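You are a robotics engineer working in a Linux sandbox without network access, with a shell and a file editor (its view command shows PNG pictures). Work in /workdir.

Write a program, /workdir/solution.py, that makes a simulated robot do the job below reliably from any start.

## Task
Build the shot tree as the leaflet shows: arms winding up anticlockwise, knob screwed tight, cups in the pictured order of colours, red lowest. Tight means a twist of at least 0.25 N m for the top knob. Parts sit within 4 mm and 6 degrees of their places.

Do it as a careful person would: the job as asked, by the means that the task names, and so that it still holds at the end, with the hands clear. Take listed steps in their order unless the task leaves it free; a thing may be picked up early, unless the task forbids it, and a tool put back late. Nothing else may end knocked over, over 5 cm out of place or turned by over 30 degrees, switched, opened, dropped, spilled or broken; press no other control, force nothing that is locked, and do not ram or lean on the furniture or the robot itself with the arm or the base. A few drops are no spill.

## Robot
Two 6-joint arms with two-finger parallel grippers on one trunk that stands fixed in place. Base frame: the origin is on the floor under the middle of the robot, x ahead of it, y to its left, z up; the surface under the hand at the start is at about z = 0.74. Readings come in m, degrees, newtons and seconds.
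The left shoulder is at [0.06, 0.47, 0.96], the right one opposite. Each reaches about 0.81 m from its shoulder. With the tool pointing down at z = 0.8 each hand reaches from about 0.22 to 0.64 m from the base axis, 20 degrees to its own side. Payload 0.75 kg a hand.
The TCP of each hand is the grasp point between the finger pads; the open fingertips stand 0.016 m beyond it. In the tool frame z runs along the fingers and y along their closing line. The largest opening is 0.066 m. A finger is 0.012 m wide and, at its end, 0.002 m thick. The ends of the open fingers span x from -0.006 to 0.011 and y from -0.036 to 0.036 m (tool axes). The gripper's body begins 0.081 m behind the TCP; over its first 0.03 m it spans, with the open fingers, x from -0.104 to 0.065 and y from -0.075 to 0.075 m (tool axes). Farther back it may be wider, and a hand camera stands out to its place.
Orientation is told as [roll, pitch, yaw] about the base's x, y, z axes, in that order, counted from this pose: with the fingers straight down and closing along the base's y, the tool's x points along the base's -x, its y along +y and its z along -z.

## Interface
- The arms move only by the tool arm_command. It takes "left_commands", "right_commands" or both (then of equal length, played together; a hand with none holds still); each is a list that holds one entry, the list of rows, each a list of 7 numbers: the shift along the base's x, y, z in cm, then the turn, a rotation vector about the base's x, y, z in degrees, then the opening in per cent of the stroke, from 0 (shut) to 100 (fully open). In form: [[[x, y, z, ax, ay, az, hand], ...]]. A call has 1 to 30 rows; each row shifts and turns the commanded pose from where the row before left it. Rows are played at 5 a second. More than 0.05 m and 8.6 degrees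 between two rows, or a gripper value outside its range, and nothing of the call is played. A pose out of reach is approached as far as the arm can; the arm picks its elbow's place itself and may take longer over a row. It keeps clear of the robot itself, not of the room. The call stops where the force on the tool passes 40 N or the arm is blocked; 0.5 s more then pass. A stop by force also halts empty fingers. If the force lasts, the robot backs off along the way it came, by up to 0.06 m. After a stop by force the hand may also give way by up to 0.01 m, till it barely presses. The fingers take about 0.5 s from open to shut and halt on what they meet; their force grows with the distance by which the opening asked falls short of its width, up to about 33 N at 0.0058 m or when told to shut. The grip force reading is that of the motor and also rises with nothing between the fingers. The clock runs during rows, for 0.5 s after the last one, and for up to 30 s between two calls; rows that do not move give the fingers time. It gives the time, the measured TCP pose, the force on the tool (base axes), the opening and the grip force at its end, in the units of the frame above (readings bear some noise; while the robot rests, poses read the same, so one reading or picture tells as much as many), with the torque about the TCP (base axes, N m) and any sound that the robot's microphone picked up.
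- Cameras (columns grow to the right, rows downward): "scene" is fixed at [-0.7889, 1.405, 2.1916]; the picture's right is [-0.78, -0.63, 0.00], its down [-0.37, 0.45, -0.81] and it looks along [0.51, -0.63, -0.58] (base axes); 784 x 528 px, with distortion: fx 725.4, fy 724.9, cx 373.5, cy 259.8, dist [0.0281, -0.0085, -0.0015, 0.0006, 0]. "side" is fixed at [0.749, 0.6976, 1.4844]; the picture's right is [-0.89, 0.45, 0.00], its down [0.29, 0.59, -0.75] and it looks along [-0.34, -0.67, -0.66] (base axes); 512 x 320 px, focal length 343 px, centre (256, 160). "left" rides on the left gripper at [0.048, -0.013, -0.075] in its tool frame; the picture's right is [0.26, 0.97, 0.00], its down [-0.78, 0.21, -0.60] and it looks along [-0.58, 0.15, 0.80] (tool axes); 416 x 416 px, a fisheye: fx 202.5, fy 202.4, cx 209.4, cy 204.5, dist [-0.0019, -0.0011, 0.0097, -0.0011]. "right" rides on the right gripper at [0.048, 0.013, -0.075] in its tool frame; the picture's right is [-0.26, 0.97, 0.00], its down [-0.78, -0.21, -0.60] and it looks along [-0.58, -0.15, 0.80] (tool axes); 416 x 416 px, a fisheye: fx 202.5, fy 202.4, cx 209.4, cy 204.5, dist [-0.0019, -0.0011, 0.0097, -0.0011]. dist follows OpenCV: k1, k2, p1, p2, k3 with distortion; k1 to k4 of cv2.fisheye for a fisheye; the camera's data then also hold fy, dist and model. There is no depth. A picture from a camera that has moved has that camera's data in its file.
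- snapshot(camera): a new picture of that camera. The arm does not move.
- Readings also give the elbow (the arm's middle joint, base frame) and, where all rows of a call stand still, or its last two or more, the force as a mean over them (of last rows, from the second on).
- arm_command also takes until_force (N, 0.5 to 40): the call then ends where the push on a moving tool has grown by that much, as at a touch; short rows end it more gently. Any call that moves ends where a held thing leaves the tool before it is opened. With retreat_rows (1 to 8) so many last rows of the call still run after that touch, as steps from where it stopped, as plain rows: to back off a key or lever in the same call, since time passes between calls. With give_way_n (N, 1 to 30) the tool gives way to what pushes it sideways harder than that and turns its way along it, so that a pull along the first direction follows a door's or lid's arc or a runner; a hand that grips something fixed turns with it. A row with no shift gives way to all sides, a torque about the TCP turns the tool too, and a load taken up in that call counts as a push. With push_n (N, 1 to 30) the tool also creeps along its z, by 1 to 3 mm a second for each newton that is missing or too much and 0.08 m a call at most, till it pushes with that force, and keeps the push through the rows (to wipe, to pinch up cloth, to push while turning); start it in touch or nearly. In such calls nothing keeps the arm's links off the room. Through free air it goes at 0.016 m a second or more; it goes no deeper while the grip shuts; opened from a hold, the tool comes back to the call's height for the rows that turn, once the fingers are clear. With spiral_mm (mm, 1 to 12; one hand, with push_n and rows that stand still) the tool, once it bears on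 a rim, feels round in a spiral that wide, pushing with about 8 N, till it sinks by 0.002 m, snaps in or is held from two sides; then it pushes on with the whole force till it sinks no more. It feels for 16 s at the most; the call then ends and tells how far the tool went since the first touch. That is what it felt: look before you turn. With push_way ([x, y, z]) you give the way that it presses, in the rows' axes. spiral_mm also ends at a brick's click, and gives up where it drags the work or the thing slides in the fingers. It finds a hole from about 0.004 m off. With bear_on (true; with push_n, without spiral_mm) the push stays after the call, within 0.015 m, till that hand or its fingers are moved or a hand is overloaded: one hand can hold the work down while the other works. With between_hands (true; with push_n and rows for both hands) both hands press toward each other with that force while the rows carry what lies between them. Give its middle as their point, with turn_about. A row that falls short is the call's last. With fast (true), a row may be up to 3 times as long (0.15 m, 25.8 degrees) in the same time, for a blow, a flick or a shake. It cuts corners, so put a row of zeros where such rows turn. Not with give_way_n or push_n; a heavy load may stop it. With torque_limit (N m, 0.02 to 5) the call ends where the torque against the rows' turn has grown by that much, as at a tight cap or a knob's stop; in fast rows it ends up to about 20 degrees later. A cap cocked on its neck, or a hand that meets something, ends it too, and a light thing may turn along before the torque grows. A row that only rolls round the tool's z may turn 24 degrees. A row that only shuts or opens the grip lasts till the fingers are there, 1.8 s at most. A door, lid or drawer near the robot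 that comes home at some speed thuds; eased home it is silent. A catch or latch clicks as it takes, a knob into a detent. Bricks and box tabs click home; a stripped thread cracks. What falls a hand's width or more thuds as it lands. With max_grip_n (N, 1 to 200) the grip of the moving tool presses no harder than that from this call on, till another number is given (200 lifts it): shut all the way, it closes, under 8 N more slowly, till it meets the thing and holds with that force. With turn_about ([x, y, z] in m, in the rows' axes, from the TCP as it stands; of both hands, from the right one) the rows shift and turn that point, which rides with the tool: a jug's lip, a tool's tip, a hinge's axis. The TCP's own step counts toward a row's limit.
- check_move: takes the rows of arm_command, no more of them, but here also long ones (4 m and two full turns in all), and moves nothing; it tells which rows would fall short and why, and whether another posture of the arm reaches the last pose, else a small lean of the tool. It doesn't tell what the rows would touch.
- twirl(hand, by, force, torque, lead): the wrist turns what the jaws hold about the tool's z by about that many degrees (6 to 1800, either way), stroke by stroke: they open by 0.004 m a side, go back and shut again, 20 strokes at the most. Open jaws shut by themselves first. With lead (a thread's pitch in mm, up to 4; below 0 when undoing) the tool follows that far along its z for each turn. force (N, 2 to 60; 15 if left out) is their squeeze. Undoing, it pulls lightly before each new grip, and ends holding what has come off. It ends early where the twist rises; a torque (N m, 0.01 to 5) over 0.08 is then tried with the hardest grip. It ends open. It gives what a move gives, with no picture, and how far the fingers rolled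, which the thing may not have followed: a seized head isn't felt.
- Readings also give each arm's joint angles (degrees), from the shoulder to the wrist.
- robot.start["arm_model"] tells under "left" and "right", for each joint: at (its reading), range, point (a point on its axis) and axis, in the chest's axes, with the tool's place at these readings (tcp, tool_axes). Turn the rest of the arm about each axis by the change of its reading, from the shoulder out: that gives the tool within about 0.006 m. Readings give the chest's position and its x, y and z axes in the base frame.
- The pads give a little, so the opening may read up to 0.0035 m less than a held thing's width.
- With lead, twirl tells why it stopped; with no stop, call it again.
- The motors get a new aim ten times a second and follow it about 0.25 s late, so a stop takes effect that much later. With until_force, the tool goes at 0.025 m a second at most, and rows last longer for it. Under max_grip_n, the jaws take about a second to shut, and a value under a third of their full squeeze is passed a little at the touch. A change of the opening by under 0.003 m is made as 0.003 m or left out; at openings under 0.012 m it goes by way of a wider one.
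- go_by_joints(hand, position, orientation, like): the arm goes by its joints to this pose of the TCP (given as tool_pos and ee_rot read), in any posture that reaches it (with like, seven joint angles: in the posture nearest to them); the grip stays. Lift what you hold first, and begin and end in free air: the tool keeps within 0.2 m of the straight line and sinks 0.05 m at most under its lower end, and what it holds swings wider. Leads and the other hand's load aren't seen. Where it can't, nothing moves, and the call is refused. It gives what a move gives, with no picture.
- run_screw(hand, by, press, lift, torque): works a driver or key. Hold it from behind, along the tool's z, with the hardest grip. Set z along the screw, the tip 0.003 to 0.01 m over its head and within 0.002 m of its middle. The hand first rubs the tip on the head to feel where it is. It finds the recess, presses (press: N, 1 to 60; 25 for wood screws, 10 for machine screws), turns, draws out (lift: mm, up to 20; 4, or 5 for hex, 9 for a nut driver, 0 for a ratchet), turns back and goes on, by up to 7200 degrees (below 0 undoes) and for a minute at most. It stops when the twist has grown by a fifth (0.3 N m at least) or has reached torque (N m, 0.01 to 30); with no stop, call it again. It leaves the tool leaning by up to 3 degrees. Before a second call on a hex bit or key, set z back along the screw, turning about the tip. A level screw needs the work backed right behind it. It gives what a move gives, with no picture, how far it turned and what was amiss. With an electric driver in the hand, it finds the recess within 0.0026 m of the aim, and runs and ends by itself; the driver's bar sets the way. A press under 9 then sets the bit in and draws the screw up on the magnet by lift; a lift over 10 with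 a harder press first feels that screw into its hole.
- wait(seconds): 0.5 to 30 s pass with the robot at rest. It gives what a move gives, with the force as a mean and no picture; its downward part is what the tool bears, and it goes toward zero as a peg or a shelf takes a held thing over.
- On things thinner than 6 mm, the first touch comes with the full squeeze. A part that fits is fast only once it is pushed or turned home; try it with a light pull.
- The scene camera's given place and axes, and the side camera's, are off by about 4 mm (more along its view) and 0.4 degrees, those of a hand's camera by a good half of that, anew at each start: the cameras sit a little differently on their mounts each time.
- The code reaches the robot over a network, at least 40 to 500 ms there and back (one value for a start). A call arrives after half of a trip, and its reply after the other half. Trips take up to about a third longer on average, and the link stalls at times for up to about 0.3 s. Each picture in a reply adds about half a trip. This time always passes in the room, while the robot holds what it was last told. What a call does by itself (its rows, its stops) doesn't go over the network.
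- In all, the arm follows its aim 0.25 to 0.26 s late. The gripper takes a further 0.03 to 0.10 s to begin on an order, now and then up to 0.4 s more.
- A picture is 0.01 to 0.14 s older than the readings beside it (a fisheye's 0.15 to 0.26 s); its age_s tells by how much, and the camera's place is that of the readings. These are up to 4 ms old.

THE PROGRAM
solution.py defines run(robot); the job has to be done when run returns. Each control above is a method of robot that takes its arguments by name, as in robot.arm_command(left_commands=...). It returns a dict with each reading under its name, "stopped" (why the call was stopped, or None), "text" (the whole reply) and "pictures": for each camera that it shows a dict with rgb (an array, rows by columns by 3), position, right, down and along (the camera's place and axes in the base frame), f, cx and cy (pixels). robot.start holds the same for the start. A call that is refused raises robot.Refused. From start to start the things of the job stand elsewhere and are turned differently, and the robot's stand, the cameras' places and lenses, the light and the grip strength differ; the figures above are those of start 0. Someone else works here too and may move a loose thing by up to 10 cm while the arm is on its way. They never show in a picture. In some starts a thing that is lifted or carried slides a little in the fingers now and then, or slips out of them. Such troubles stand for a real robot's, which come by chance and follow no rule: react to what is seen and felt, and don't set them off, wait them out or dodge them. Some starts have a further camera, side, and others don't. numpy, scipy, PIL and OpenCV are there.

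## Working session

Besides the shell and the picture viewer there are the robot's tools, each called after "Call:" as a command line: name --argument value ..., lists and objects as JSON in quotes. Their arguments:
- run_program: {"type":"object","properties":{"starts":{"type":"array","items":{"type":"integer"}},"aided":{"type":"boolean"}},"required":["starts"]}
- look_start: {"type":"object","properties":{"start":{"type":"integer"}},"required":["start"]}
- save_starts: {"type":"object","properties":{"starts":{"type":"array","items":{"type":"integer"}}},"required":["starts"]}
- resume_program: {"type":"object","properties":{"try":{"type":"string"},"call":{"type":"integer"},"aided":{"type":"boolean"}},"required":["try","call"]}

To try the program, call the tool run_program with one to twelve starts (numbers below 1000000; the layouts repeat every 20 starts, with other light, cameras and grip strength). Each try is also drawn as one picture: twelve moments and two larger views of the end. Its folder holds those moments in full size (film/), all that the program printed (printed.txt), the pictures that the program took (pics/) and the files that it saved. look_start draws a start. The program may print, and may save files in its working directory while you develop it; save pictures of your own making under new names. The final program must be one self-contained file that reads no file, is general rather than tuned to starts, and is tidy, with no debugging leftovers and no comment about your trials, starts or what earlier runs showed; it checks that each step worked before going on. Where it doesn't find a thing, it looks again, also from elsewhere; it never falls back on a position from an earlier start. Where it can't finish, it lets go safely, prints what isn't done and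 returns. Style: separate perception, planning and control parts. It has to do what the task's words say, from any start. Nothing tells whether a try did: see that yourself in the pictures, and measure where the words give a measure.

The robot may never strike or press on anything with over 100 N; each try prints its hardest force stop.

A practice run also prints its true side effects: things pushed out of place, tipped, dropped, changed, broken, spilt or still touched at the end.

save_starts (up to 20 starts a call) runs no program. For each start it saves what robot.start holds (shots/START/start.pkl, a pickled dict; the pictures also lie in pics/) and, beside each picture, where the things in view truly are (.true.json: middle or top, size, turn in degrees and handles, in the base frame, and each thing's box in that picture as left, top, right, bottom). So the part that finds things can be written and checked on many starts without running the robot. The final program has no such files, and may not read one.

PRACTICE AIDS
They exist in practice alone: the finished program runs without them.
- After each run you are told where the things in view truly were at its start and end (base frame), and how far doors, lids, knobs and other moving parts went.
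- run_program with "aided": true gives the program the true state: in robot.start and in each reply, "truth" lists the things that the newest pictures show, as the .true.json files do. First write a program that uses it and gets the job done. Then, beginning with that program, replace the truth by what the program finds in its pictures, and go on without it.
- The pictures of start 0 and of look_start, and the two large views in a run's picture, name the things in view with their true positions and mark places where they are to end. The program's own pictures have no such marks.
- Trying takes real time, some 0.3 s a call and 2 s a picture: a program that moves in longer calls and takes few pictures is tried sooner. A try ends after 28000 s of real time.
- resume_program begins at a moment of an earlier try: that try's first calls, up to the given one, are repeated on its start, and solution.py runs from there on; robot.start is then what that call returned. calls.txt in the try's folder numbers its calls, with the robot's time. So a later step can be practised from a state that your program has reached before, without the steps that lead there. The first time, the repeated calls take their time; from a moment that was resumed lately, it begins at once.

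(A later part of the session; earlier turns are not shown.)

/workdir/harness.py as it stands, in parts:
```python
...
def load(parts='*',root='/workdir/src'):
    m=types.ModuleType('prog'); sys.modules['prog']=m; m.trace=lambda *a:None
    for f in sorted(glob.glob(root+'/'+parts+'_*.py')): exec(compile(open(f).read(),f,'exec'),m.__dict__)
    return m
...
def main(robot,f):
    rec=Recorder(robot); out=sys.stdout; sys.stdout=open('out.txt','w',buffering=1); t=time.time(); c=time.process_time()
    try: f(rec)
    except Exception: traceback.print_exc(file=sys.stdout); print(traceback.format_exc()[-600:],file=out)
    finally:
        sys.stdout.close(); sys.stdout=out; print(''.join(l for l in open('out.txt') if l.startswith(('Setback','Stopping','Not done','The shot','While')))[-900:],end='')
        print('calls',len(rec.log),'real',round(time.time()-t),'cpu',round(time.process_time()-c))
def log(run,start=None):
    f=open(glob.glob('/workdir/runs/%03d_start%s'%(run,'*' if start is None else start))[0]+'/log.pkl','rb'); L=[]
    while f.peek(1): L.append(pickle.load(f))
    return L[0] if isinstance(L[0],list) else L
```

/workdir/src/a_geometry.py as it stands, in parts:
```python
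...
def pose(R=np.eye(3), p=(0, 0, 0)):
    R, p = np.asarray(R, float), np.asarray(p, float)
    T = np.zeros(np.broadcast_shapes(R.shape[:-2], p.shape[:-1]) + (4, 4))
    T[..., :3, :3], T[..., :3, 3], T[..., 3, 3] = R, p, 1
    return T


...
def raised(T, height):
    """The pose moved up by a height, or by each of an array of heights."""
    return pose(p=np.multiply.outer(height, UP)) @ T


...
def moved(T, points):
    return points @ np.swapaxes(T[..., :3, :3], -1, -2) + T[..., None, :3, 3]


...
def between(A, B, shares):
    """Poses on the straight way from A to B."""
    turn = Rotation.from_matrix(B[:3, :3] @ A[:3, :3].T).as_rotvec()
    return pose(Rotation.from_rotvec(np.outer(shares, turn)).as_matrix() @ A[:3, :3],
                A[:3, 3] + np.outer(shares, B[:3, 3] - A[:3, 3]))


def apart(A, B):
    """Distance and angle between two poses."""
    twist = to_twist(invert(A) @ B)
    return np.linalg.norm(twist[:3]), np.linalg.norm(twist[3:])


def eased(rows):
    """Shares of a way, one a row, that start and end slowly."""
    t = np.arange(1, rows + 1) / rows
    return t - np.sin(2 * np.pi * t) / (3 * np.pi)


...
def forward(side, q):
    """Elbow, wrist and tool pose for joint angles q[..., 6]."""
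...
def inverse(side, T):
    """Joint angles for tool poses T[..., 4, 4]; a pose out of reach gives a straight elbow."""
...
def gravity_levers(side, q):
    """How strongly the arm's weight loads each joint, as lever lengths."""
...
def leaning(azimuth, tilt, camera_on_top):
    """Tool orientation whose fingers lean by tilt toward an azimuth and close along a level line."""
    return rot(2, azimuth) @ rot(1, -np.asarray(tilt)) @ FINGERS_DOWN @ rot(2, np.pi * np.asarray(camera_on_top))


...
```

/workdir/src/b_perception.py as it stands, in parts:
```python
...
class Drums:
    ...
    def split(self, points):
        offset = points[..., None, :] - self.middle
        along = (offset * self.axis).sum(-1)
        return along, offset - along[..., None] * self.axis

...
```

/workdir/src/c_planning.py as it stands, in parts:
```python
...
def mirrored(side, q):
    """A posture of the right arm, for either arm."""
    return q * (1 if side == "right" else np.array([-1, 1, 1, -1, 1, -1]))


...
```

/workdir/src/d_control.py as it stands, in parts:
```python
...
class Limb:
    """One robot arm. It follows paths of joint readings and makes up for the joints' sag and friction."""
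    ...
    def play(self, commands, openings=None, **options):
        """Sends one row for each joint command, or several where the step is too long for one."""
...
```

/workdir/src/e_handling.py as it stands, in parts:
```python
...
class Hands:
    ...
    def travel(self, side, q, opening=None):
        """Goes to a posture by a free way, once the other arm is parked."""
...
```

```bash
cd /workdir; for s in 101 103 105 109 111 115 117; do echo "== $s"; grep -B7 "knob on?" runs/027_start$s/out.txt | grep -v "look\|^--" | python3 -c "
import sys,re
buf=[]
for l in sys.stdin:
    if 'knob on' in l:
        print(' | '.join(buf[-4:]),'=>',l.split('on?')[1].strip()); buf=[]
    elif 'path' in l:
        v=[[float(x) for x in g.split()] for g in re.findall(r'\[([^\]]*)\]',l)]
        buf.append('z%.1f e(%.1f %.1f %.1f) Fz%.0f'%(v[0][2],*v[1],v[3][2]))
    elif 'align' in l: buf.append(l.strip()[5:])
"; done; grep -h "not where it was" runs/02*/out.txt | sort | uniq -c; python3 -c "
import json,glob
t=json.load(open(glob.glob('/workdir/shots/1/pics/*scene.true.json')[0])); print([x['name'] for x in t['things']], t.keys())"; cat runs/027_start103/printed.txt; grep "knob at" runs/027_start103/out.txt | head -8;  grep "knob at" runs/027_start117/out.txt | head -8
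```

```text
== 101
 [0.51 1.36 0.32] | z237.0 e(0.9 0.4 5.6) Fz3 | z234.9 e(0.2 -0.3 3.5) Fz-3 | z235.7 e(-0.1 -0.2 -2.2) Fz1 => 0.212 [ -0.48   0.26 214.14]
 [0.92 0.85 0.2 ] | z232.9 e(0.4 0.4 3.1) Fz7 | z233.1 e(0.9 -0.3 3.4) Fz-1 | z238.3 e(0.6 0.7 1.6) Fz1 => 0.2112 [  0.26  -0.42 216.72]
 [0.39 0.81 0.18] | z232.7 e(0.1 -0.2 4.1) Fz4 | z232.4 e(0.6 -0.1 3.8) Fz7 | z236.4 e(-0.3 -0.0 0.0) Fz-2 => 0.211 [  0.19  -0.05 215.08]
 [0.39 1.49 0.28] | z235.9 e(-0.7 -0.4 8.3) Fz-3 | z232.4 e(0.2 0.5 4.7) Fz8 | z234.2 e(-0.5 -0.1 -1.7) Fz-3 => 0.2105 [  0.36   0.12 212.87]
 [0.33 1.46 0.16] | z229.1 e(-0.6 0.4 1.0) Fz4 | z228.7 e(0.1 0.9 0.6) Fz-8 | z228.9 e(-0.4 1.1 -3.7) Fz-11 => 0.2096 [  1.18   0.52 209.75]
== 103
 [0.45 1.22 0.32] | z235.7 e(0.7 -0.6 4.6) Fz4 | z232.8 e(-0.2 -0.6 1.7) Fz-2 | z234.3 e(0.4 -0.3 -2.4) Fz-0 => 0.2109 [ -0.06  -0.08 212.41]
 [1.05 2.66 0.4 ] | z234.7 e(1.1 -1.1 4.9) Fz0 | z232.5 e(-0.3 -0.5 2.6) Fz-2 | z234.8 e(0.5 -0.5 -1.8) Fz-3 => 0.211 [ -0.27  -0.5  212.93]
 [0.24 0.34 0.28] | z232.0 e(0.6 -0.2 3.2) Fz8 | z232.1 e(0.2 -0.4 3.3) Fz-2 | z232.7 e(-0.0 0.0 -3.5) Fz-2 => 0.2107 [  0.06   0.09 211.1 ]
== 105
 [0.42 0.75 0.08] | z236.9 e(0.4 1.0 5.4) Fz9 | z237.2 e(2.2 -0.3 5.8) Fz-3 | z241.2 e(0.0 0.5 0.1) Fz-3 => 0.2149 [  0.05  -0.43 218.96]
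 [0.3  2.58 0.11] | z236.3 e(0.0 -0.6 5.9) Fz4 | z233.4 e(-0.2 0.2 3.0) Fz-3 | z234.4 e(0.7 0.6 -2.5) Fz2 => 0.2109 [ -0.24  -0.22 212.34]
 [0.17 1.04 0.09] | z236.0 e(0.3 0.1 6.7) Fz3 | z232.9 e(0.2 0.1 3.5) Fz0 | z236.2 e(0.4 0.9 -0.3) Fz6 => 0.2103 [ -0.2   -0.59 214.04]
 [0.44 1.3  0.29] | z236.2 e(0.6 -0.1 7.8) Fz7 | z231.7 e(-0.7 -0.2 3.3) Fz-8 | z231.7 e(-1.1 -0.2 -3.8) Fz-11 => 0.2091 [  0.99   0.28 208.96]
== 109
 [0.43 1.66 0.26] | z241.9 e(-0.3 0.1 7.1) Fz-2 | z234.9 e(-0.3 0.2 0.1) Fz-2 | z234.7 e(-0.1 0.6 -3.9) Fz-1 => 0.2089 [  0.83   0.06 208.93]
== 111
 [0.41 0.44 0.14] | z237.3 e(0.4 1.5 5.3) Fz0 | z235.0 e(0.9 0.5 3.0) Fz-3 | z236.5 e(0.8 0.3 -1.6) Fz-1 => 0.2118 [  0.21  -0.97 213.82]
 [0.01 0.51 0.19] | z237.2 e(1.6 0.4 6.3) Fz1 | z232.2 e(0.8 0.6 1.3) Fz-1 | z232.4 e(-0.6 -0.3 -3.3) Fz-6 => 0.2089 [  0.25   0.22 209.  ]
== 115
 [0.12 0.84 0.16] | z237.1 e(0.9 0.7 5.7) Fz-3 | z237.3 e(2.8 -0.1 5.9) Fz1 | z241.1 e(-0.2 0.6 0.2) Fz-4 => 0.2148 [  0.32  -0.51 218.82]
 [0.3  0.63 0.16] | z236.2 e(0.2 0.3 6.0) Fz1 | z232.6 e(0.6 1.1 2.4) Fz-2 | z243.6 e(-0.2 1.9 7.4) Fz1 => 0.2105 [  0.38  -1.77 221.9 ]
 [0.43 1.55 0.6 ] | z235.7 e(0.0 -0.1 6.8) Fz-2 | z232.9 e(0.1 0.4 4.0) Fz-1 | z234.8 e(-0.3 -0.6 -2.0) Fz-4 => 0.2112 [  0.57   0.55 213.06]
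 [0.54 2.15 0.32] | z231.7 e(-0.5 -0.6 3.8) Fz3 | z231.6 e(-0.4 0.3 3.7) Fz7 | z231.4 e(-1.3 0.0 -3.8) Fz-4 => 0.2093 [  1.1   -0.01 209.34]
== 117
 [0.54 1.9  0.26] | z234.2 e(-0.3 0.1 2.3) Fz-3 | z233.9 e(0.3 0.1 1.9) Fz-3 | z239.4 e(0.1 0.8 2.0) Fz-4 => 0.2109 [  0.64   0.08 216.98]
 [0.59 0.13 0.16] | z236.8 e(0.8 0.8 6.1) Fz3 | z233.3 e(0.3 -0.0 2.7) Fz3 | z234.8 e(-0.3 0.4 -2.6) Fz1 => 0.2111 [  0.11   0.24 212.42]
 [0.46 1.64 0.31] | z233.3 e(0.1 -0.2 3.9) Fz8 | z233.6 e(0.3 0.1 4.1) Fz8 | z234.6 e(-0.5 -0.2 -2.5) Fz2 => 0.2109 [ -0.4    0.52 212.46]
 [0.38 0.01 0.09] | z236.5 e(0.5 0.4 8.1) Fz3 | z233.3 e(0.4 0.1 4.9) Fz5 | z236.6 e(0.4 0.1 -0.7) Fz0 => 0.2112 [  0.    -0.21 215.05]
 [0.06 0.29 0.09] | z236.3 e(0.9 -0.8 5.4) Fz6 | z235.9 e(-0.8 -0.4 5.0) Fz-2 | z239.9 e(-0.1 -0.4 -0.3) Fz-1 => 0.2146 [ -0.37  -0.03 218.48]
 [0.22 0.48 0.19] | z236.1 e(1.6 -1.2 6.1) Fz2 | z232.2 e(-0.0 -0.7 2.2) Fz-3 | z232.7 e(0.1 -0.6 -3.5) Fz-1 => 0.2107 [ -0.52   0.14 211.23]
      4 Setback: the knob is not where it was
      1 c1327 TROUBLE the knob is not where it was
      1 c2645 TROUBLE the knob is not where it was
      1 c710 TROUBLE the knob is not where it was
      1 c923 TROUBLE the knob is not where it was
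['tree arm', 'red shot cup', 'tree arm', 'orange shot cup', 'tree arm', 'yellow shot cup', 'tree arm', 'green shot cup', 'tree arm', 'teal shot cup', 'tree arm', 'blue shot cup', 'tree arm', 'purple shot cup', 'tree arm', 'pink shot cup'] dict_keys(['time_s', 'things'])
Setback: the knob is not down and tight
Setback: the right arm was stopped: stopped in row 4 (right hand): the held thing left the tool; the commanded pose is now the measured one
Setback: the knob is not where it was
Setback: the left arm was stopped: stopped in row 4 (left hand): the held thing left the tool; the commanded pose is now the measured one
The shot tree is built.
calls 2042 real 4912 cpu 77
c379 knob at 209.0677 tree [464.6   -5.21] 90.1756
c386 knob at 208.7403 tree [464.58  -5.19] 90.2424
c395 knob at 208.4566 tree [464.54  -5.15] 90.3755
c400 knob at 208.1426 tree [464.73  -5.19] 90.4408
c407 knob at 207.7904 tree [464.62  -5.15] 90.4463
c412 knob at 207.5297 tree [464.57  -5.17] 90.4888
c419 knob at 207.1788 tree [464.54  -5.18] 90.54
c426 knob at 206.8692 tree [464.47  -5.27] 90.5905
c398 knob at 208.8569 tree [472.39 -14.56] 87.2066
c407 knob at 208.4437 tree [472.14 -14.61] 87.3193
c418 knob at 208.0807 tree [472.19 -14.59] 87.1963
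c425 knob at 207.7526 tree [472.22 -14.56] 87.1623
c430 knob at 207.3049 tree [472.23 -14.49] 87.1315
c437 knob at 207.0315 tree [472.27 -14.48] 87.1283
c442 knob at 206.6499 tree [472.23 -14.41] 87.0587
c447 knob at 206.2351 tree [472.27 -14.36] 87.0474
```

```bash
cd /workdir; cat > e4.py <<'E'
import os; os.environ['OMP_NUM_THREADS']=os.environ['OPENBLAS_NUM_THREADS']='1'
import sys; sys.path.insert(0,'/workdir')
import harness,numpy as np,pickle
P=harness.load(); D=P.DEG
def follow(L,path,S):
    levers=P.gravity_levers(L.side,path); fr=P.JOINT_FRICTION+P.LOADED_FRICTION*np.abs(levers); plain=path-P.JOINT_SAG*levers
    g={'g8':0.8,'g6':0.6}.get(S,1)
    cmd,last,way=[],L.q,np.zeros(6)
    for q,c,lag in zip(path,plain,fr):
        m=np.abs(q-last)>0.04*D; way,last=np.where(m,np.sign(q-last),way),np.where(m,q,last); cmd.append(c+g*way*lag)
    if S in('base','g8','g6'): cmd+=[cmd[-1],plain[-1]]
    if S=='stay': cmd+=[cmd[-1],cmd[-1]]
    if S=='ramp':
        w=np.sign(path[-1]-L.q)*(np.abs(path[-1]-L.q)>0.04*D); cmd=list(plain+w*fr)
        cmd=list(np.linspace(L.command,cmd[0],5)[1:-1])+cmd+[cmd[-1]]+list(np.linspace(cmd[-1],plain[-1],4)[1:])
    if S=='dither':
        for k,a in enumerate((0.95,0.8,0.65,0.5,0.3)): cmd+=[plain[-1]+a*(-1)**(k+1)*np.where(way==0,1,way)*fr[-1]]*2
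        cmd+=[plain[-1]]
    if S=='buzz':
        for k,a in enumerate((1.3,1.2,1.1,1.0,0.85,0.7,0.5,0.3)): cmd+=[plain[-1]+a*(-1)**(k+1)*np.where(way==0,1,way)*fr[-1]]
        cmd+=[plain[-1]]
    L.play(np.array(cmd))
def job(robot):
    rng=np.random.default_rng(1); out=[]
    Ls={s:P.Limb(robot,s) for s in P.SIDES}
    for side,limb in Ls.items():
        start=P.forward(side,limb.q)[2]; up=P.inverse(side,P.raised(start,max(0.31-start[2,3],0))); limb.travel([up,P.mirrored(side,P.PARK)])
    L=Ls['right']
    for n,(p,az,tilt) in enumerate((((0.53,-0.075,0.24),60,24),((0.5,-0.25,0.14),30,20),((0.55,-0.06,0.235),30,36))):
        T0=P.pose(P.leaning(az*D,tilt*D,False),p); q0=P.inverse('right',T0); print(q0/D)
        L.travel([P.inverse('right',P.raised(T0,0.04))*[1,1,1,1,1,1]-[0,8*D,0,0,0,0],q0])
        for _ in range(2): L.travel([q0+0.05]); L.travel([q0])
        for k in range(150):
            S=['base','stay','ramp','dither','buzz','g8'][k%6]
            T=P.pose(T0[:3,:3],T0[:3,3]+rng.normal(0,1,3)*[0.001,0.001,0.003]); A=P.forward('right',L.q)[2]; qa=L.q
            path=P.inverse('right',P.between(A,T,P.eased(int(P.apart(A,T)[0]/0.012)+1)))
            follow(L,path,S); out.append((n,S,qa,path[-1],L.q))
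        L.travel([q0-[0,15*D,0,0,0,0]])
    pickle.dump(out,open('e4.pkl','wb'))
def run(robot): harness.main(robot,job)
E
python3 -c "
import e4,numpy as np
P=e4.P;D=P.DEG
for p,az,tilt in (((0.53,-0.075,0.24),60,24),((0.5,-0.25,0.14),30,20),((0.55,-0.06,0.235),30,36)):
    T0=P.pose(P.leaning(az*D,tilt*D,False),p); print(P.inverse('right',T0)/D,P.inverse('right',P.raised(T0,0.04))/D)
import harness
L=harness.log(27,101)
for i in (283,305,360): 
  for h in ('left','right'): print(L[i][2].get(h+'_joint angles'))
"; cp e4.py solution.py
```

```text
[ 37.09  40.02  47.89   9.7   70.06 -24.44] [ 37.09  41.68  37.18   9.28  78.98 -22.9 ]
[26.01 21.24 98.84  2.12 39.98 -5.37] [26.01 17.85 95.65  1.88 46.56 -5.04]
[42.13 36.19 59.62 -9.4  49.18 16.04] [42.13 35.8  52.66 -8.53 56.45 14.6 ]
[-0.1, -30.0, 0.0, 109.8, 0.1, 89.9, 0.2]
[44.4, 44.8, 0.0, 37.6, 13.2, 78.9, -29.0]
[-0.1, -30.0, 0.0, 109.8, 0.1, 89.9, 0.2]
[44.7, 45.5, 0.0, 35.9, 13.0, 80.0, -28.4]
[53.4, 42.0, 0.0, 47.7, -14.3, 69.3, 42.5]
[0.1, -30.2, 0.0, 109.9, 0.2, 90.1, -0.1]
```

```bash
cd /workdir; sed -i 's/((0.53,-0.075,0.24),60,24)/((0.545,-0.075,0.255),60,24)/' e4.py; cp e4.py solution.py
```

```text
(no output)
```

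Call:
run_program --starts '[1,3]'

```text
start 1: the program ran to its end; ended at 914 s after 470 calls; force stops 0; side effects: none; picture: runs/028_start1/film.png
truly, at the start (base frame, m): tree arm middle [0.439, 0.368, 0.75], turned 107.0 degrees; red shot cup middle [0.437, -0.508, 0.768], turned -125.0 degrees; tree arm middle [0.415, -0.279, 0.75], turned 10.0 degrees; orange shot cup middle [0.632, 0.076, 0.768], turned -79.0 degrees; tree arm middle [0.48, 0.16, 0.75], turned -78.0 degrees; yellow shot cup middle [0.61, -0.382, 0.768], turned -159.0 degrees; tree arm middle [0.45, -0.169, 0.75], turned 162.0 degrees; green shot cup middle [0.372, 0.216, 0.768], turned -75.0 degrees; tree arm middle [0.633, -0.046, 0.75], turned -84.0 degrees; teal shot cup middle [0.347, -0.384, 0.768], turned -156.0 degrees; tree arm middle [0.537, -0.405, 0.75], turned -85.0 degrees; blue shot cup middle [0.322, 0.413, 0.768], turned -159.0 degrees; tree arm middle [0.3, 0.001, 0.75], turned -129.0 degrees; purple shot cup middle [0.292, -0.265, 0.768], turned -11.0 degrees; tree arm middle [0.608, -0.21, 0.75], turned -45.0 degrees; pink shot cup middle [0.631, 0.267, 0.768], turned -102.0 degrees
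truly, at the end (base frame, m): tree arm middle [0.439, 0.368, 0.75], turned 107.0 degrees; red shot cup middle [0.437, -0.508, 0.768], turned -125.0 degrees; tree arm middle [0.415, -0.279, 0.75], turned 10.0 degrees; orange shot cup middle [0.632, 0.076, 0.768], turned -79.0 degrees; tree arm middle [0.48, 0.16, 0.75], turned -78.0 degrees; yellow shot cup middle [0.61, -0.382, 0.768], turned -159.0 degrees; tree arm middle [0.45, -0.169, 0.75], turned 162.0 degrees; green shot cup middle [0.372, 0.216, 0.768], turned -75.0 degrees; tree arm middle [0.633, -0.046, 0.75], turned -84.0 degrees; teal shot cup middle [0.347, -0.384, 0.768], turned -156.0 degrees; tree arm middle [0.537, -0.405, 0.75], turned -85.0 degrees; blue shot cup middle [0.322, 0.413, 0.768], turned -159.0 degrees; tree arm middle [0.3, 0.001, 0.75], turned -129.0 degrees; purple shot cup middle [0.292, -0.265, 0.768], turned -11.0 degrees; tree arm middle [0.608, -0.21, 0.75], turned -45.0 degrees; pink shot cup middle [0.631, 0.267, 0.768], turned -102.0 degrees
calls 471 real 536 cpu 1

start 3: the program ran to its end; ended at 1003 s after 470 calls; force stops 0; side effects: none; picture: runs/028_start3/film.png
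truly, at the start (base frame, m): tree arm middle [0.531, 0.466, 0.75], turned -10.0 degrees; red shot cup middle [0.326, -0.337, 0.768], turned 44.0 degrees; tree arm middle [0.301, -0.17, 0.75], turned 100.0 degrees; orange shot cup middle [0.353, 0.327, 0.768], turned -166.0 degrees; tree arm middle [0.497, 0.187, 0.75], turned 180.0 degrees; yellow shot cup middle [0.64, -0.306, 0.768], turned 135.0 degrees; tree arm middle [0.392, -0.221, 0.75], turned -90.0 degrees; green shot cup middle [0.514, 0.272, 0.768], turned -33.0 degrees; tree arm middle [0.624, 0.049, 0.75], turned 98.0 degrees; teal shot cup middle [0.562, -0.331, 0.768], turned 158.0 degrees; tree arm middle [0.502, -0.203, 0.75], turned -79.0 degrees; blue shot cup middle [0.715, 0.393, 0.768], turned 38.0 degrees; tree arm middle [0.68, 0.196, 0.75], turned 35.0 degrees; purple shot cup middle [0.459, -0.498, 0.768], turned -66.0 degrees; tree arm middle [0.607, -0.173, 0.75], turned 99.0 degrees; pink shot cup middle [0.311, 0.435, 0.768], turned -18.0 degrees
truly, at the end (base frame, m): tree arm middle [0.531, 0.466, 0.75], turned -10.0 degrees; red shot cup middle [0.326, -0.337, 0.768], turned 44.0 degrees; tree arm middle [0.301, -0.17, 0.75], turned 100.0 degrees; orange shot cup middle [0.353, 0.327, 0.768], turned -166.0 degrees; tree arm middle [0.497, 0.187, 0.75], turned 180.0 degrees; yellow shot cup middle [0.64, -0.306, 0.768], turned 135.0 degrees; tree arm middle [0.392, -0.221, 0.75], turned -90.0 degrees; green shot cup middle [0.514, 0.272, 0.768], turned -33.0 degrees; tree arm middle [0.624, 0.049, 0.75], turned 98.0 degrees; teal shot cup middle [0.562, -0.331, 0.768], turned 158.0 degrees; tree arm middle [0.502, -0.203, 0.75], turned -79.0 degrees; blue shot cup middle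 [0.715, 0.393, 0.768], turned 38.0 degrees; tree arm middle [0.68, 0.196, 0.75], turned 35.0 degrees; purple shot cup middle [0.459, -0.498, 0.768], turned -66.0 degrees; tree arm middle [0.607, -0.173, 0.75], turned 99.0 degrees; pink shot cup middle [0.311, 0.435, 0.768], turned -18.0 degrees
calls 471 real 586 cpu 1
```

```bash
cd /workdir; cp dev_main.py solution.py; cat > a7.py <<'E'
import harness,numpy as np,pickle,sys
P=harness.load(); D=P.DEG
for s in sys.argv[2:]:
    out=pickle.load(open('runs/%s_start%s/e4.pkl'%(sys.argv[1],s),'rb'))
    for n in range(3):
        for S in dict.fromkeys(o[1] for o in out):
            o=[x for x in out if x[0]==n and x[1]==S]; e=np.array([x[4]-x[3] for x in o]); d=np.array([x[3]-x[2] for x in o])
            t=np.array([P.moved(P.forward('right',x[4])[2],P.PINCH[None])[0]-P.moved(P.forward('right',x[3])[2],P.PINCH[None])[0] for x in o])*1000
            print(s,n,'%-7s'%S,'mean',t.mean(0),'sd',t.std(0),'max z %.1f'%np.abs(t[:,2]-t[:,2].mean()).max(),'joint sd',e.std(0)/D,'over',(np.sign(d)*(e-e.mean(0))).mean(0)/D)
E
python3 a7.py 028 1 3
```

```text
1 0 base    mean [-0.02  1.6  -1.91] sd [0.92 1.3  3.12] max z 7.6 joint sd [0.1  0.53 0.91 0.14 0.43 0.15] over [-0.02 -0.15 -0.07  0.03  0.    0.  ]
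1 0 stay    mean [-0.44  1.58  0.14] sd [0.82 1.39 3.98] max z 12.0 joint sd [0.13 0.4  0.84 0.15 0.43 0.19] over [-0.01  0.07  0.25  0.02  0.08  0.04]
1 0 ramp    mean [-0.18  1.56  0.35] sd [0.83 0.89 4.01] max z 12.2 joint sd [0.08 0.4  0.72 0.1  0.43 0.13] over [ 0.01  0.04 -0.12  0.   -0.    0.01]
1 0 dither  mean [-0.27  1.96 -1.14] sd [0.72 1.15 4.1 ] max z 9.8 joint sd [0.1  0.49 0.8  0.11 0.45 0.12] over [-0.   -0.22 -0.39  0.04 -0.26  0.01]
1 0 buzz    mean [-0.24  2.11 -1.58] sd [1.07 1.14 4.6 ] max z 8.1 joint sd [0.1  0.53 0.93 0.1  0.49 0.17] over [-0.01 -0.23 -0.14 -0.   -0.06 -0.03]
1 0 g8      mean [-0.31  1.88 -0.23] sd [0.98 1.   3.82] max z 8.6 joint sd [0.09 0.45 0.81 0.08 0.41 0.11] over [-0.01 -0.18 -0.08  0.04 -0.06  0.01]
1 1 base    mean [-0.4   1.21  0.71] sd [0.77 0.97 0.98] max z 1.8 joint sd [0.11 0.13 0.16 0.2  0.2  0.29] over [-0.01 -0.05 -0.03  0.04  0.02  0.07]
1 1 stay    mean [-0.3   1.29  0.71] sd [1.28 1.04 1.15] max z 2.9 joint sd [0.11 0.16 0.29 0.24 0.23 0.24] over [-0.03 -0.02  0.04  0.04  0.12 -0.03]
1 1 ramp    mean [-0.76  1.11  0.18] sd [0.66 0.88 0.62] max z 1.7 joint sd [0.09 0.1  0.16 0.17 0.16 0.21] over [ 0.01  0.02  0.04  0.    0.08 -0.01]
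1 1 dither  mean [-0.79  1.38  1.25] sd [1.18 0.69 2.36] max z 5.5 joint sd [0.11 0.23 0.23 0.2  0.27 0.25] over [ 0.02 -0.16 -0.03 -0.01  0.    0.01]
1 1 buzz    mean [-0.84  1.28  0.63] sd [1.22 0.76 2.9 ] max z 4.9 joint sd [0.1  0.31 0.25 0.16 0.23 0.25] over [-0.03 -0.27 -0.11 -0.03 -0.04 -0.07]
1 1 g8      mean [-0.59  1.3   1.47] sd [1.01 0.71 1.67] max z 3.3 joint sd [0.08 0.2  0.22 0.15 0.18 0.16] over [-0.03 -0.13 -0.07 -0.05 -0.01 -0.  ]
1 2 base    mean [-2.99  1.54 -3.93] sd [0.68 1.18 2.01] max z 4.5 joint sd [0.1  0.15 0.39 0.18 0.26 0.2 ] over [-0.   -0.06  0.01  0.05  0.07  0.01]
1 2 stay    mean [-2.56  1.27 -3.32] sd [0.97 1.24 2.03] max z 5.0 joint sd [0.1  0.22 0.38 0.15 0.32 0.22] over [-0.01  0.06 -0.09  0.04  0.08  0.04]
1 2 ramp    mean [-3.09  1.37 -4.62] sd [0.63 1.19 1.81] max z 4.9 joint sd [0.1  0.21 0.36 0.17 0.28 0.22] over [-0.   -0.06  0.01  0.07  0.04  0.04]
1 2 dither  mean [-3.63  1.85 -3.75] sd [0.92 1.21 3.26] max z 6.4 joint sd [0.1  0.28 0.52 0.16 0.35 0.22] over [ 0.   -0.1  -0.04 -0.02 -0.13 -0.07]
1 2 buzz    mean [-3.22  2.11 -3.01] sd [0.73 1.2  4.39] max z 8.6 joint sd [0.11 0.39 0.45 0.16 0.29 0.19] over [-0.   -0.28  0.01 -0.01  0.01 -0.06]
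1 2 g8      mean [-3.21  1.73 -3.82] sd [0.82 0.9  2.78] max z 5.3 joint sd [0.09 0.32 0.39 0.16 0.27 0.21] over [ 0.01 -0.22 -0.2  -0.01 -0.07 -0.05]
3 0 base    mean [-1.06  0.21 -3.5 ] sd [0.73 0.48 2.87] max z 8.9 joint sd [0.07 0.25 0.58 0.08 0.4  0.13] over [-0.02 -0.17 -0.1   0.01 -0.06  0.03]
3 0 stay    mean [-1.08  0.19 -3.31] sd [0.8  0.54 1.58] max z 3.8 joint sd [0.05 0.27 0.66 0.08 0.4  0.16] over [-0.02 -0.14 -0.29  0.   -0.2   0.05]
3 0 ramp    mean [-0.86  0.05 -4.14] sd [0.59 0.52 2.03] max z 3.7 joint sd [0.06 0.22 0.46 0.09 0.34 0.14] over [0.01 0.04 0.28 0.01 0.21 0.07]
3 0 dither  mean [-1.35  0.24 -2.66] sd [0.55 0.5  3.8 ] max z 10.0 joint sd [0.05 0.39 0.71 0.1  0.55 0.12] over [-0.01 -0.22 -0.1  -0.01 -0.13 -0.  ]
3 0 buzz    mean [-1.38  0.19 -3.07] sd [0.63 0.63 5.45] max z 11.2 joint sd [0.08 0.38 0.55 0.1  0.43 0.15] over [-0.03 -0.26 -0.06 -0.01 -0.05 -0.01]
3 0 g8      mean [-1.42 -0.13 -3.07] sd [0.73 0.62 2.68] max z 5.4 joint sd [0.08 0.25 0.42 0.09 0.3  0.14] over [-0.03 -0.05 -0.    0.03  0.05  0.04]
3 1 base    mean [-0.73  0.33 -0.39] sd [0.82 0.56 1.28] max z 2.8 joint sd [0.07 0.15 0.21 0.18 0.22 0.19] over [-0.01 -0.12 -0.07 -0.04  0.01  0.01]
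3 1 stay    mean [-0.47  0.29 -0.41] sd [0.91 0.71 1.13] max z 2.9 joint sd [0.06 0.11 0.21 0.18 0.28 0.23] over [ 0.03 -0.05 -0.05  0.02  0.14  0.07]
3 1 ramp    mean [-0.5   0.4  -0.46] sd [0.63 0.57 1.05] max z 2.3 joint sd [0.07 0.12 0.17 0.18 0.19 0.24] over [ 0.   -0.03  0.01 -0.01  0.03  0.06]
3 1 dither  mean [-0.79  0.24  0.05] sd [0.8  0.55 2.64] max z 5.9 joint sd [0.06 0.27 0.16 0.18 0.15 0.26] over [-0.   -0.19 -0.08 -0.02 -0.04 -0.01]
3 1 buzz    mean [-0.9   0.17 -0.57] sd [1.16 0.66 3.48] max z 6.5 joint sd [0.06 0.36 0.19 0.18 0.16 0.24] over [-0.02 -0.32 -0.09  0.01 -0.04  0.08]
3 1 g8      mean [-0.86  0.2   0.16] sd [1.08 0.86 2.68] max z 5.8 joint sd [0.08 0.27 0.21 0.13 0.23 0.19] over [-0.03 -0.18 -0.09  0.01  0.03 -0.02]
3 2 base    mean [-0.36  0.52 -0.84] sd [0.64 0.7  1.84] max z 4.8 joint sd [0.07 0.17 0.22 0.18 0.18 0.21] over [-0.01 -0.05 -0.04  0.05  0.05  0.03]
3 2 stay    mean [-0.22  0.6  -0.23] sd [0.57 0.77 1.53] max z 3.6 joint sd [0.09 0.14 0.3  0.21 0.27 0.26] over [ 0.01 -0.06 -0.13  0.05  0.04  0.09]
3 2 ramp    mean [-0.05  0.54 -0.83] sd [0.79 0.68 2.01] max z 4.8 joint sd [0.06 0.17 0.27 0.13 0.25 0.15] over [-0.01 -0.06  0.06  0.02  0.06  0.02]
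3 2 dither  mean [-0.44  0.78  0.37] sd [0.69 0.78 2.6 ] max z 5.5 joint sd [0.07 0.27 0.26 0.12 0.2  0.14] over [-0.02 -0.22 -0.07 -0.   -0.06 -0.01]
3 2 buzz    mean [-0.54  0.77  0.15] sd [0.71 0.68 3.76] max z 6.2 joint sd [0.06 0.32 0.23 0.17 0.21 0.17] over [-0.01 -0.24 -0.12  0.06  0.    0.04]
3 2 g8      mean [-0.41  0.38 -0.66] sd [0.61 0.82 3.26] max z 7.8 joint sd [0.07 0.32 0.21 0.18 0.19 0.18] over [-0.02 -0.26 -0.11  0.03 -0.03 -0.04]
```

```bash
cd /workdir; cat > a8.py <<'E'
import harness,numpy as np,pickle,sys
P=harness.load(); D=P.DEG
np.set_printoptions(precision=2,suppress=True,linewidth=200,sign=' ',floatmode='fixed')
out=pickle.load(open('runs/028_start1/e4.pkl','rb'))
for x in out[:60]:
    e=(x[4]-x[3])/D; d=(x[3]-x[2])/D
    def rad(q): return np.linalg.norm(P.forward('right',q)[1]-P.SHOULDER['right'])*1000
    print('%-7s'%x[1],'target',x[3][[1,2,4]]/D,'d',d[[1,2,4]],'got',((x[4]-x[2])/D)[[1,2,4]],'e',e[[1,2,4]],'rad %.2f'%(rad(x[4])-rad(x[3])))
E
python3 a8.py
```

```text
base    target [ 45.36  35.04  77.61] d [ 0.67 -1.09  0.78] got [ 0.63 -0.66  0.57] e [-0.03  0.42 -0.21] rad -0.47
stay    target [ 44.81  36.00  77.19] d [-0.51  0.53 -0.20] got [-0.26  0.52 -0.20] e [ 0.25 -0.01 -0.00] rad 0.02
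ramp    target [ 44.98  35.73  77.30] d [-0.08 -0.26  0.11] got [-0.22  0.59 -0.21] e [-0.14  0.85 -0.33] rad -0.97
dither  target [ 45.18  35.26  77.58] d [ 0.33 -1.32  0.61] got [ 0.32 -0.85  0.13] e [-0.02  0.46 -0.49] rad -0.51
buzz    target [ 44.55  37.02  76.46] d [-0.61  1.30 -0.64] got [-0.02  1.93 -1.29] e [ 0.59  0.63 -0.65] rad -0.75
g8      target [ 45.11  35.88  77.05] d [-0.04 -1.77  1.24] got [-0.02 -1.53  1.01] e [ 0.01  0.24 -0.23] rad -0.27
base    target [ 44.61  36.63  76.78] d [-0.52  0.52 -0.03] got [-1.06  1.70 -0.63] e [-0.54  1.18 -0.60] rad -1.41
stay    target [ 45.42  34.54  78.03] d [ 1.36 -3.28  1.84] got [ 1.32 -2.68  1.70] e [-0.04  0.60 -0.14] rad -0.65
ramp    target [ 43.52  38.74  75.78] d [-1.86  3.60 -2.11] got [-1.82  3.93 -2.11] e [ 0.04  0.33 -0.01] rad -0.42
dither  target [ 44.90  35.97  77.15] d [ 1.34 -3.10  1.37] got [ 1.07 -1.84  0.59] e [-0.26  1.26 -0.78] rad -1.46
buzz    target [ 45.34  35.50  77.22] d [ 0.70 -1.73  0.86] got [ 0.01 -1.38  0.64] e [-0.69  0.35 -0.22] rad -0.39
g8      target [ 46.04  33.58  78.40] d [ 1.39 -2.27  1.39] got [ 1.58 -3.17  1.96] e [ 0.18 -0.90  0.56] rad 0.90
base    target [ 44.38  36.96  76.71] d [-1.84  4.28 -2.25] got [-1.36  3.93 -2.33] e [ 0.48 -0.35 -0.08] rad 0.41
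stay    target [ 44.54  37.16  76.35] d [-0.32  0.55 -0.27] got [ 0.01  0.11 -0.04] e [ 0.33 -0.44  0.23] rad 0.52
ramp    target [ 44.66  36.60  76.78] d [-0.21 -0.12  0.20] got [-0.59  0.82 -0.43] e [-0.38  0.95 -0.63] rad -1.12
dither  target [ 44.88  36.41  76.73] d [ 0.61 -1.13  0.57] got [ 0.30 -0.93  0.69] e [-0.31  0.20  0.11] rad -0.23
buzz    target [ 45.47  34.84  77.69] d [ 0.90 -1.77  0.85] got [ 0.09 -1.09  0.62] e [-0.80  0.68 -0.24] rad -0.75
g8      target [ 44.74  36.67  76.60] d [ 0.08  1.15 -0.86] got [-0.12  2.03 -1.22] e [-0.20  0.88 -0.36] rad -1.05
base    target [ 45.19  35.03  77.82] d [ 0.64 -2.53  1.59] got [ 0.08 -1.11  0.90] e [-0.56  1.42 -0.69] rad -1.59
stay    target [ 44.56  36.91  76.58] d [-0.07  0.47 -0.56] got [-0.49  1.53 -0.97] e [-0.42  1.07 -0.41] rad -1.28
ramp    target [ 44.84  36.78  76.42] d [ 0.70 -1.20  0.25] got [ 0.63 -2.09  0.94] e [-0.08 -0.89  0.70] rad 1.02
dither  target [ 44.52  37.07  76.43] d [-0.24  1.19 -0.68] got [ 0.32  0.50 -0.38] e [ 0.56 -0.69  0.31] rad 0.81
buzz    target [ 44.90  37.05  76.08] d [-0.18  0.67 -0.65] got [-0.24  0.51 -0.42] e [-0.06 -0.15  0.24] rad 0.18
g8      target [ 45.30  35.53  77.18] d [ 0.46 -1.36  0.86] got [ 0.28 -1.25  0.90] e [-0.17  0.11  0.04] rad -0.12
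base    target [ 44.91  35.93  77.16] d [-0.22  0.29 -0.06] got [-0.15  0.44  0.10] e [ 0.06  0.14  0.16] rad -0.16
stay    target [ 44.88  36.99  76.18] d [-0.09  0.91 -1.14] got [ 0.04  0.16 -0.42] e [ 0.13 -0.75  0.72] rad 0.88
ramp    target [ 44.96  35.53  77.53] d [-0.05 -0.70  0.63] got [-0.14 -0.90  0.63] e [-0.09 -0.20 -0.00] rad 0.23
dither  target [ 44.37  37.76  75.93] d [-0.49  2.43 -1.60] got [-0.07  1.48 -0.91] e [ 0.43 -0.95  0.69] rad 1.13
buzz    target [ 45.31  35.71  77.01] d [ 0.51 -1.10  0.39] got [ 0.43 -0.97  0.06] e [-0.08  0.13 -0.33] rad -0.15
g8      target [ 45.17  35.33  77.52] d [-0.06 -0.52  0.84] got [-0.03 -0.82  0.89] e [ 0.03 -0.30  0.05] rad 0.33
base    target [ 45.31  35.39  77.33] d [ 0.11  0.36 -0.24] got [ 0.00  1.08 -0.75] e [-0.11  0.72 -0.51] rad -0.80
stay    target [ 44.70  37.76  75.56] d [-0.50  1.66 -1.26] got [-0.17  1.11 -0.96] e [ 0.33 -0.55  0.30] rad 0.66
ramp    target [ 44.63  37.42  75.99] d [-0.40  0.20  0.13] got [-0.79  0.61 -0.35] e [-0.39  0.41 -0.48] rad -0.50
dither  target [ 45.08  35.25  77.70] d [ 0.84 -2.58  2.19] got [ 0.32 -2.41  1.99] e [-0.52  0.17 -0.20] rad -0.19
buzz    target [ 45.36  34.53  78.11] d [ 0.79 -0.89  0.61] got [ 0.83 -1.82  0.75] e [ 0.03 -0.93  0.14] rad 0.97
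g8      target [ 44.57  37.59  75.90] d [-0.83  3.98 -2.34] got [-0.70  4.16 -2.47] e [ 0.12  0.18 -0.13] rad -0.22
base    target [ 45.40  35.56  77.08] d [ 0.71 -2.21  1.31] got [ 0.55 -1.67  1.07] e [-0.16  0.53 -0.24] rad -0.60
stay    target [ 45.14  35.16  77.72] d [-0.11 -0.93  0.88] got [-0.18 -1.77  1.46] e [-0.07 -0.84  0.58] rad 0.90
ramp    target [ 44.82  36.66  76.55] d [-0.25  2.34 -1.75] got [-0.01  1.40 -1.49] e [ 0.24 -0.93  0.26] rad 1.07
dither  target [ 44.99  35.54  77.51] d [-0.06 -0.19  0.70] got [ 0.71 -1.95  1.75] e [ 0.78 -1.77  1.06] rad 1.90
buzz    target [ 44.63  38.01  75.44] d [-1.13  4.24 -3.12] got [-0.34  3.15 -2.72] e [ 0.79 -1.09  0.40] rad 1.31
g8      target [ 45.63  35.32  77.05] d [ 0.20 -1.60  1.21] got [ 0.75 -2.62  1.77] e [ 0.55 -1.02  0.56] rad 1.10
base    target [ 44.50  37.33  76.19] d [-1.68  3.03 -1.42] got [-0.68  2.41 -1.02] e [ 1.00 -0.62  0.41] rad 0.73
stay    target [ 44.79  35.99  77.24] d [-0.71 -0.71  0.65] got [-0.34 -1.46  1.37] e [ 0.37 -0.74  0.73] rad 0.83
ramp    target [ 44.84  36.31  76.87] d [-0.32  1.06 -1.10] got [-0.50  0.95 -1.00] e [-0.18 -0.11  0.10] rad 0.13
dither  target [ 44.39  37.59  76.06] d [-0.27  1.39 -0.91] got [-0.11 -0.20  0.07] e [ 0.16 -1.60  0.98] rad 1.87
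buzz    target [ 44.45  37.56  76.05] d [-0.09  1.56 -0.99] got [ 0.11  0.50 -0.67] e [ 0.20 -1.06  0.32] rad 1.26
g8      target [ 45.45  35.10  77.48] d [ 0.79 -1.39  1.11] got [ 1.05 -2.20  1.53] e [ 0.26 -0.82  0.42] rad 0.88
base    target [ 44.97  36.09  76.97] d [-0.74  1.81 -0.93] got [-0.42  1.64 -0.97] e [ 0.32 -0.16 -0.04] rad 0.18
stay    target [ 44.94  36.70  76.40] d [-0.35  0.77 -0.53] got [-0.27  0.81 -0.78] e [ 0.08  0.04 -0.25] rad -0.05
ramp    target [ 44.88  36.75  76.43] d [-0.14  0.01  0.27] got [-0.22 -1.00  0.94] e [-0.08 -1.01  0.66] rad 1.16
dither  target [ 44.88  35.18  77.95] d [ 0.09 -0.56  0.86] got [ 0.37 -0.41  0.52] e [ 0.28  0.15 -0.33] rad -0.16
buzz    target [ 44.20  38.63  75.21] d [-0.96  3.30 -2.40] got [-0.00  2.67 -2.12] e [ 0.96 -0.63  0.28] rad 0.78
g8      target [ 45.13  35.80  77.08] d [-0.03 -2.19  1.59] got [-0.02 -3.09  2.04] e [ 0.01 -0.90  0.45] rad 0.99
base    target [ 44.93  35.63  77.45] d [-0.21  0.72 -0.08] got [-0.19  0.87 -0.35] e [ 0.02  0.15 -0.27] rad -0.17
stay    target [ 45.77  34.36  77.87] d [ 0.82 -1.42  0.69] got [ 1.49 -2.42  1.18] e [ 0.68 -1.00  0.49] rad 1.04
ramp    target [ 44.69  36.53  76.81] d [-1.75  3.17 -1.55] got [-1.73  3.17 -1.66] e [ 0.03 -0.01 -0.11] rad 0.01
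dither  target [ 45.01  35.78  77.23] d [ 0.30 -0.74  0.53] got [ 0.05 -0.79  0.18] e [-0.25 -0.05 -0.35] rad 0.06
buzz    target [ 44.46  37.24  76.31] d [-0.30  1.51 -0.57] got [ 0.07  1.63 -0.50] e [ 0.37  0.12  0.07] rad -0.14
g8      target [ 44.98  35.17  77.84] d [ 0.15 -2.19  1.46] got [-0.21 -1.74  1.31] e [-0.36  0.44 -0.15] rad -0.49
```

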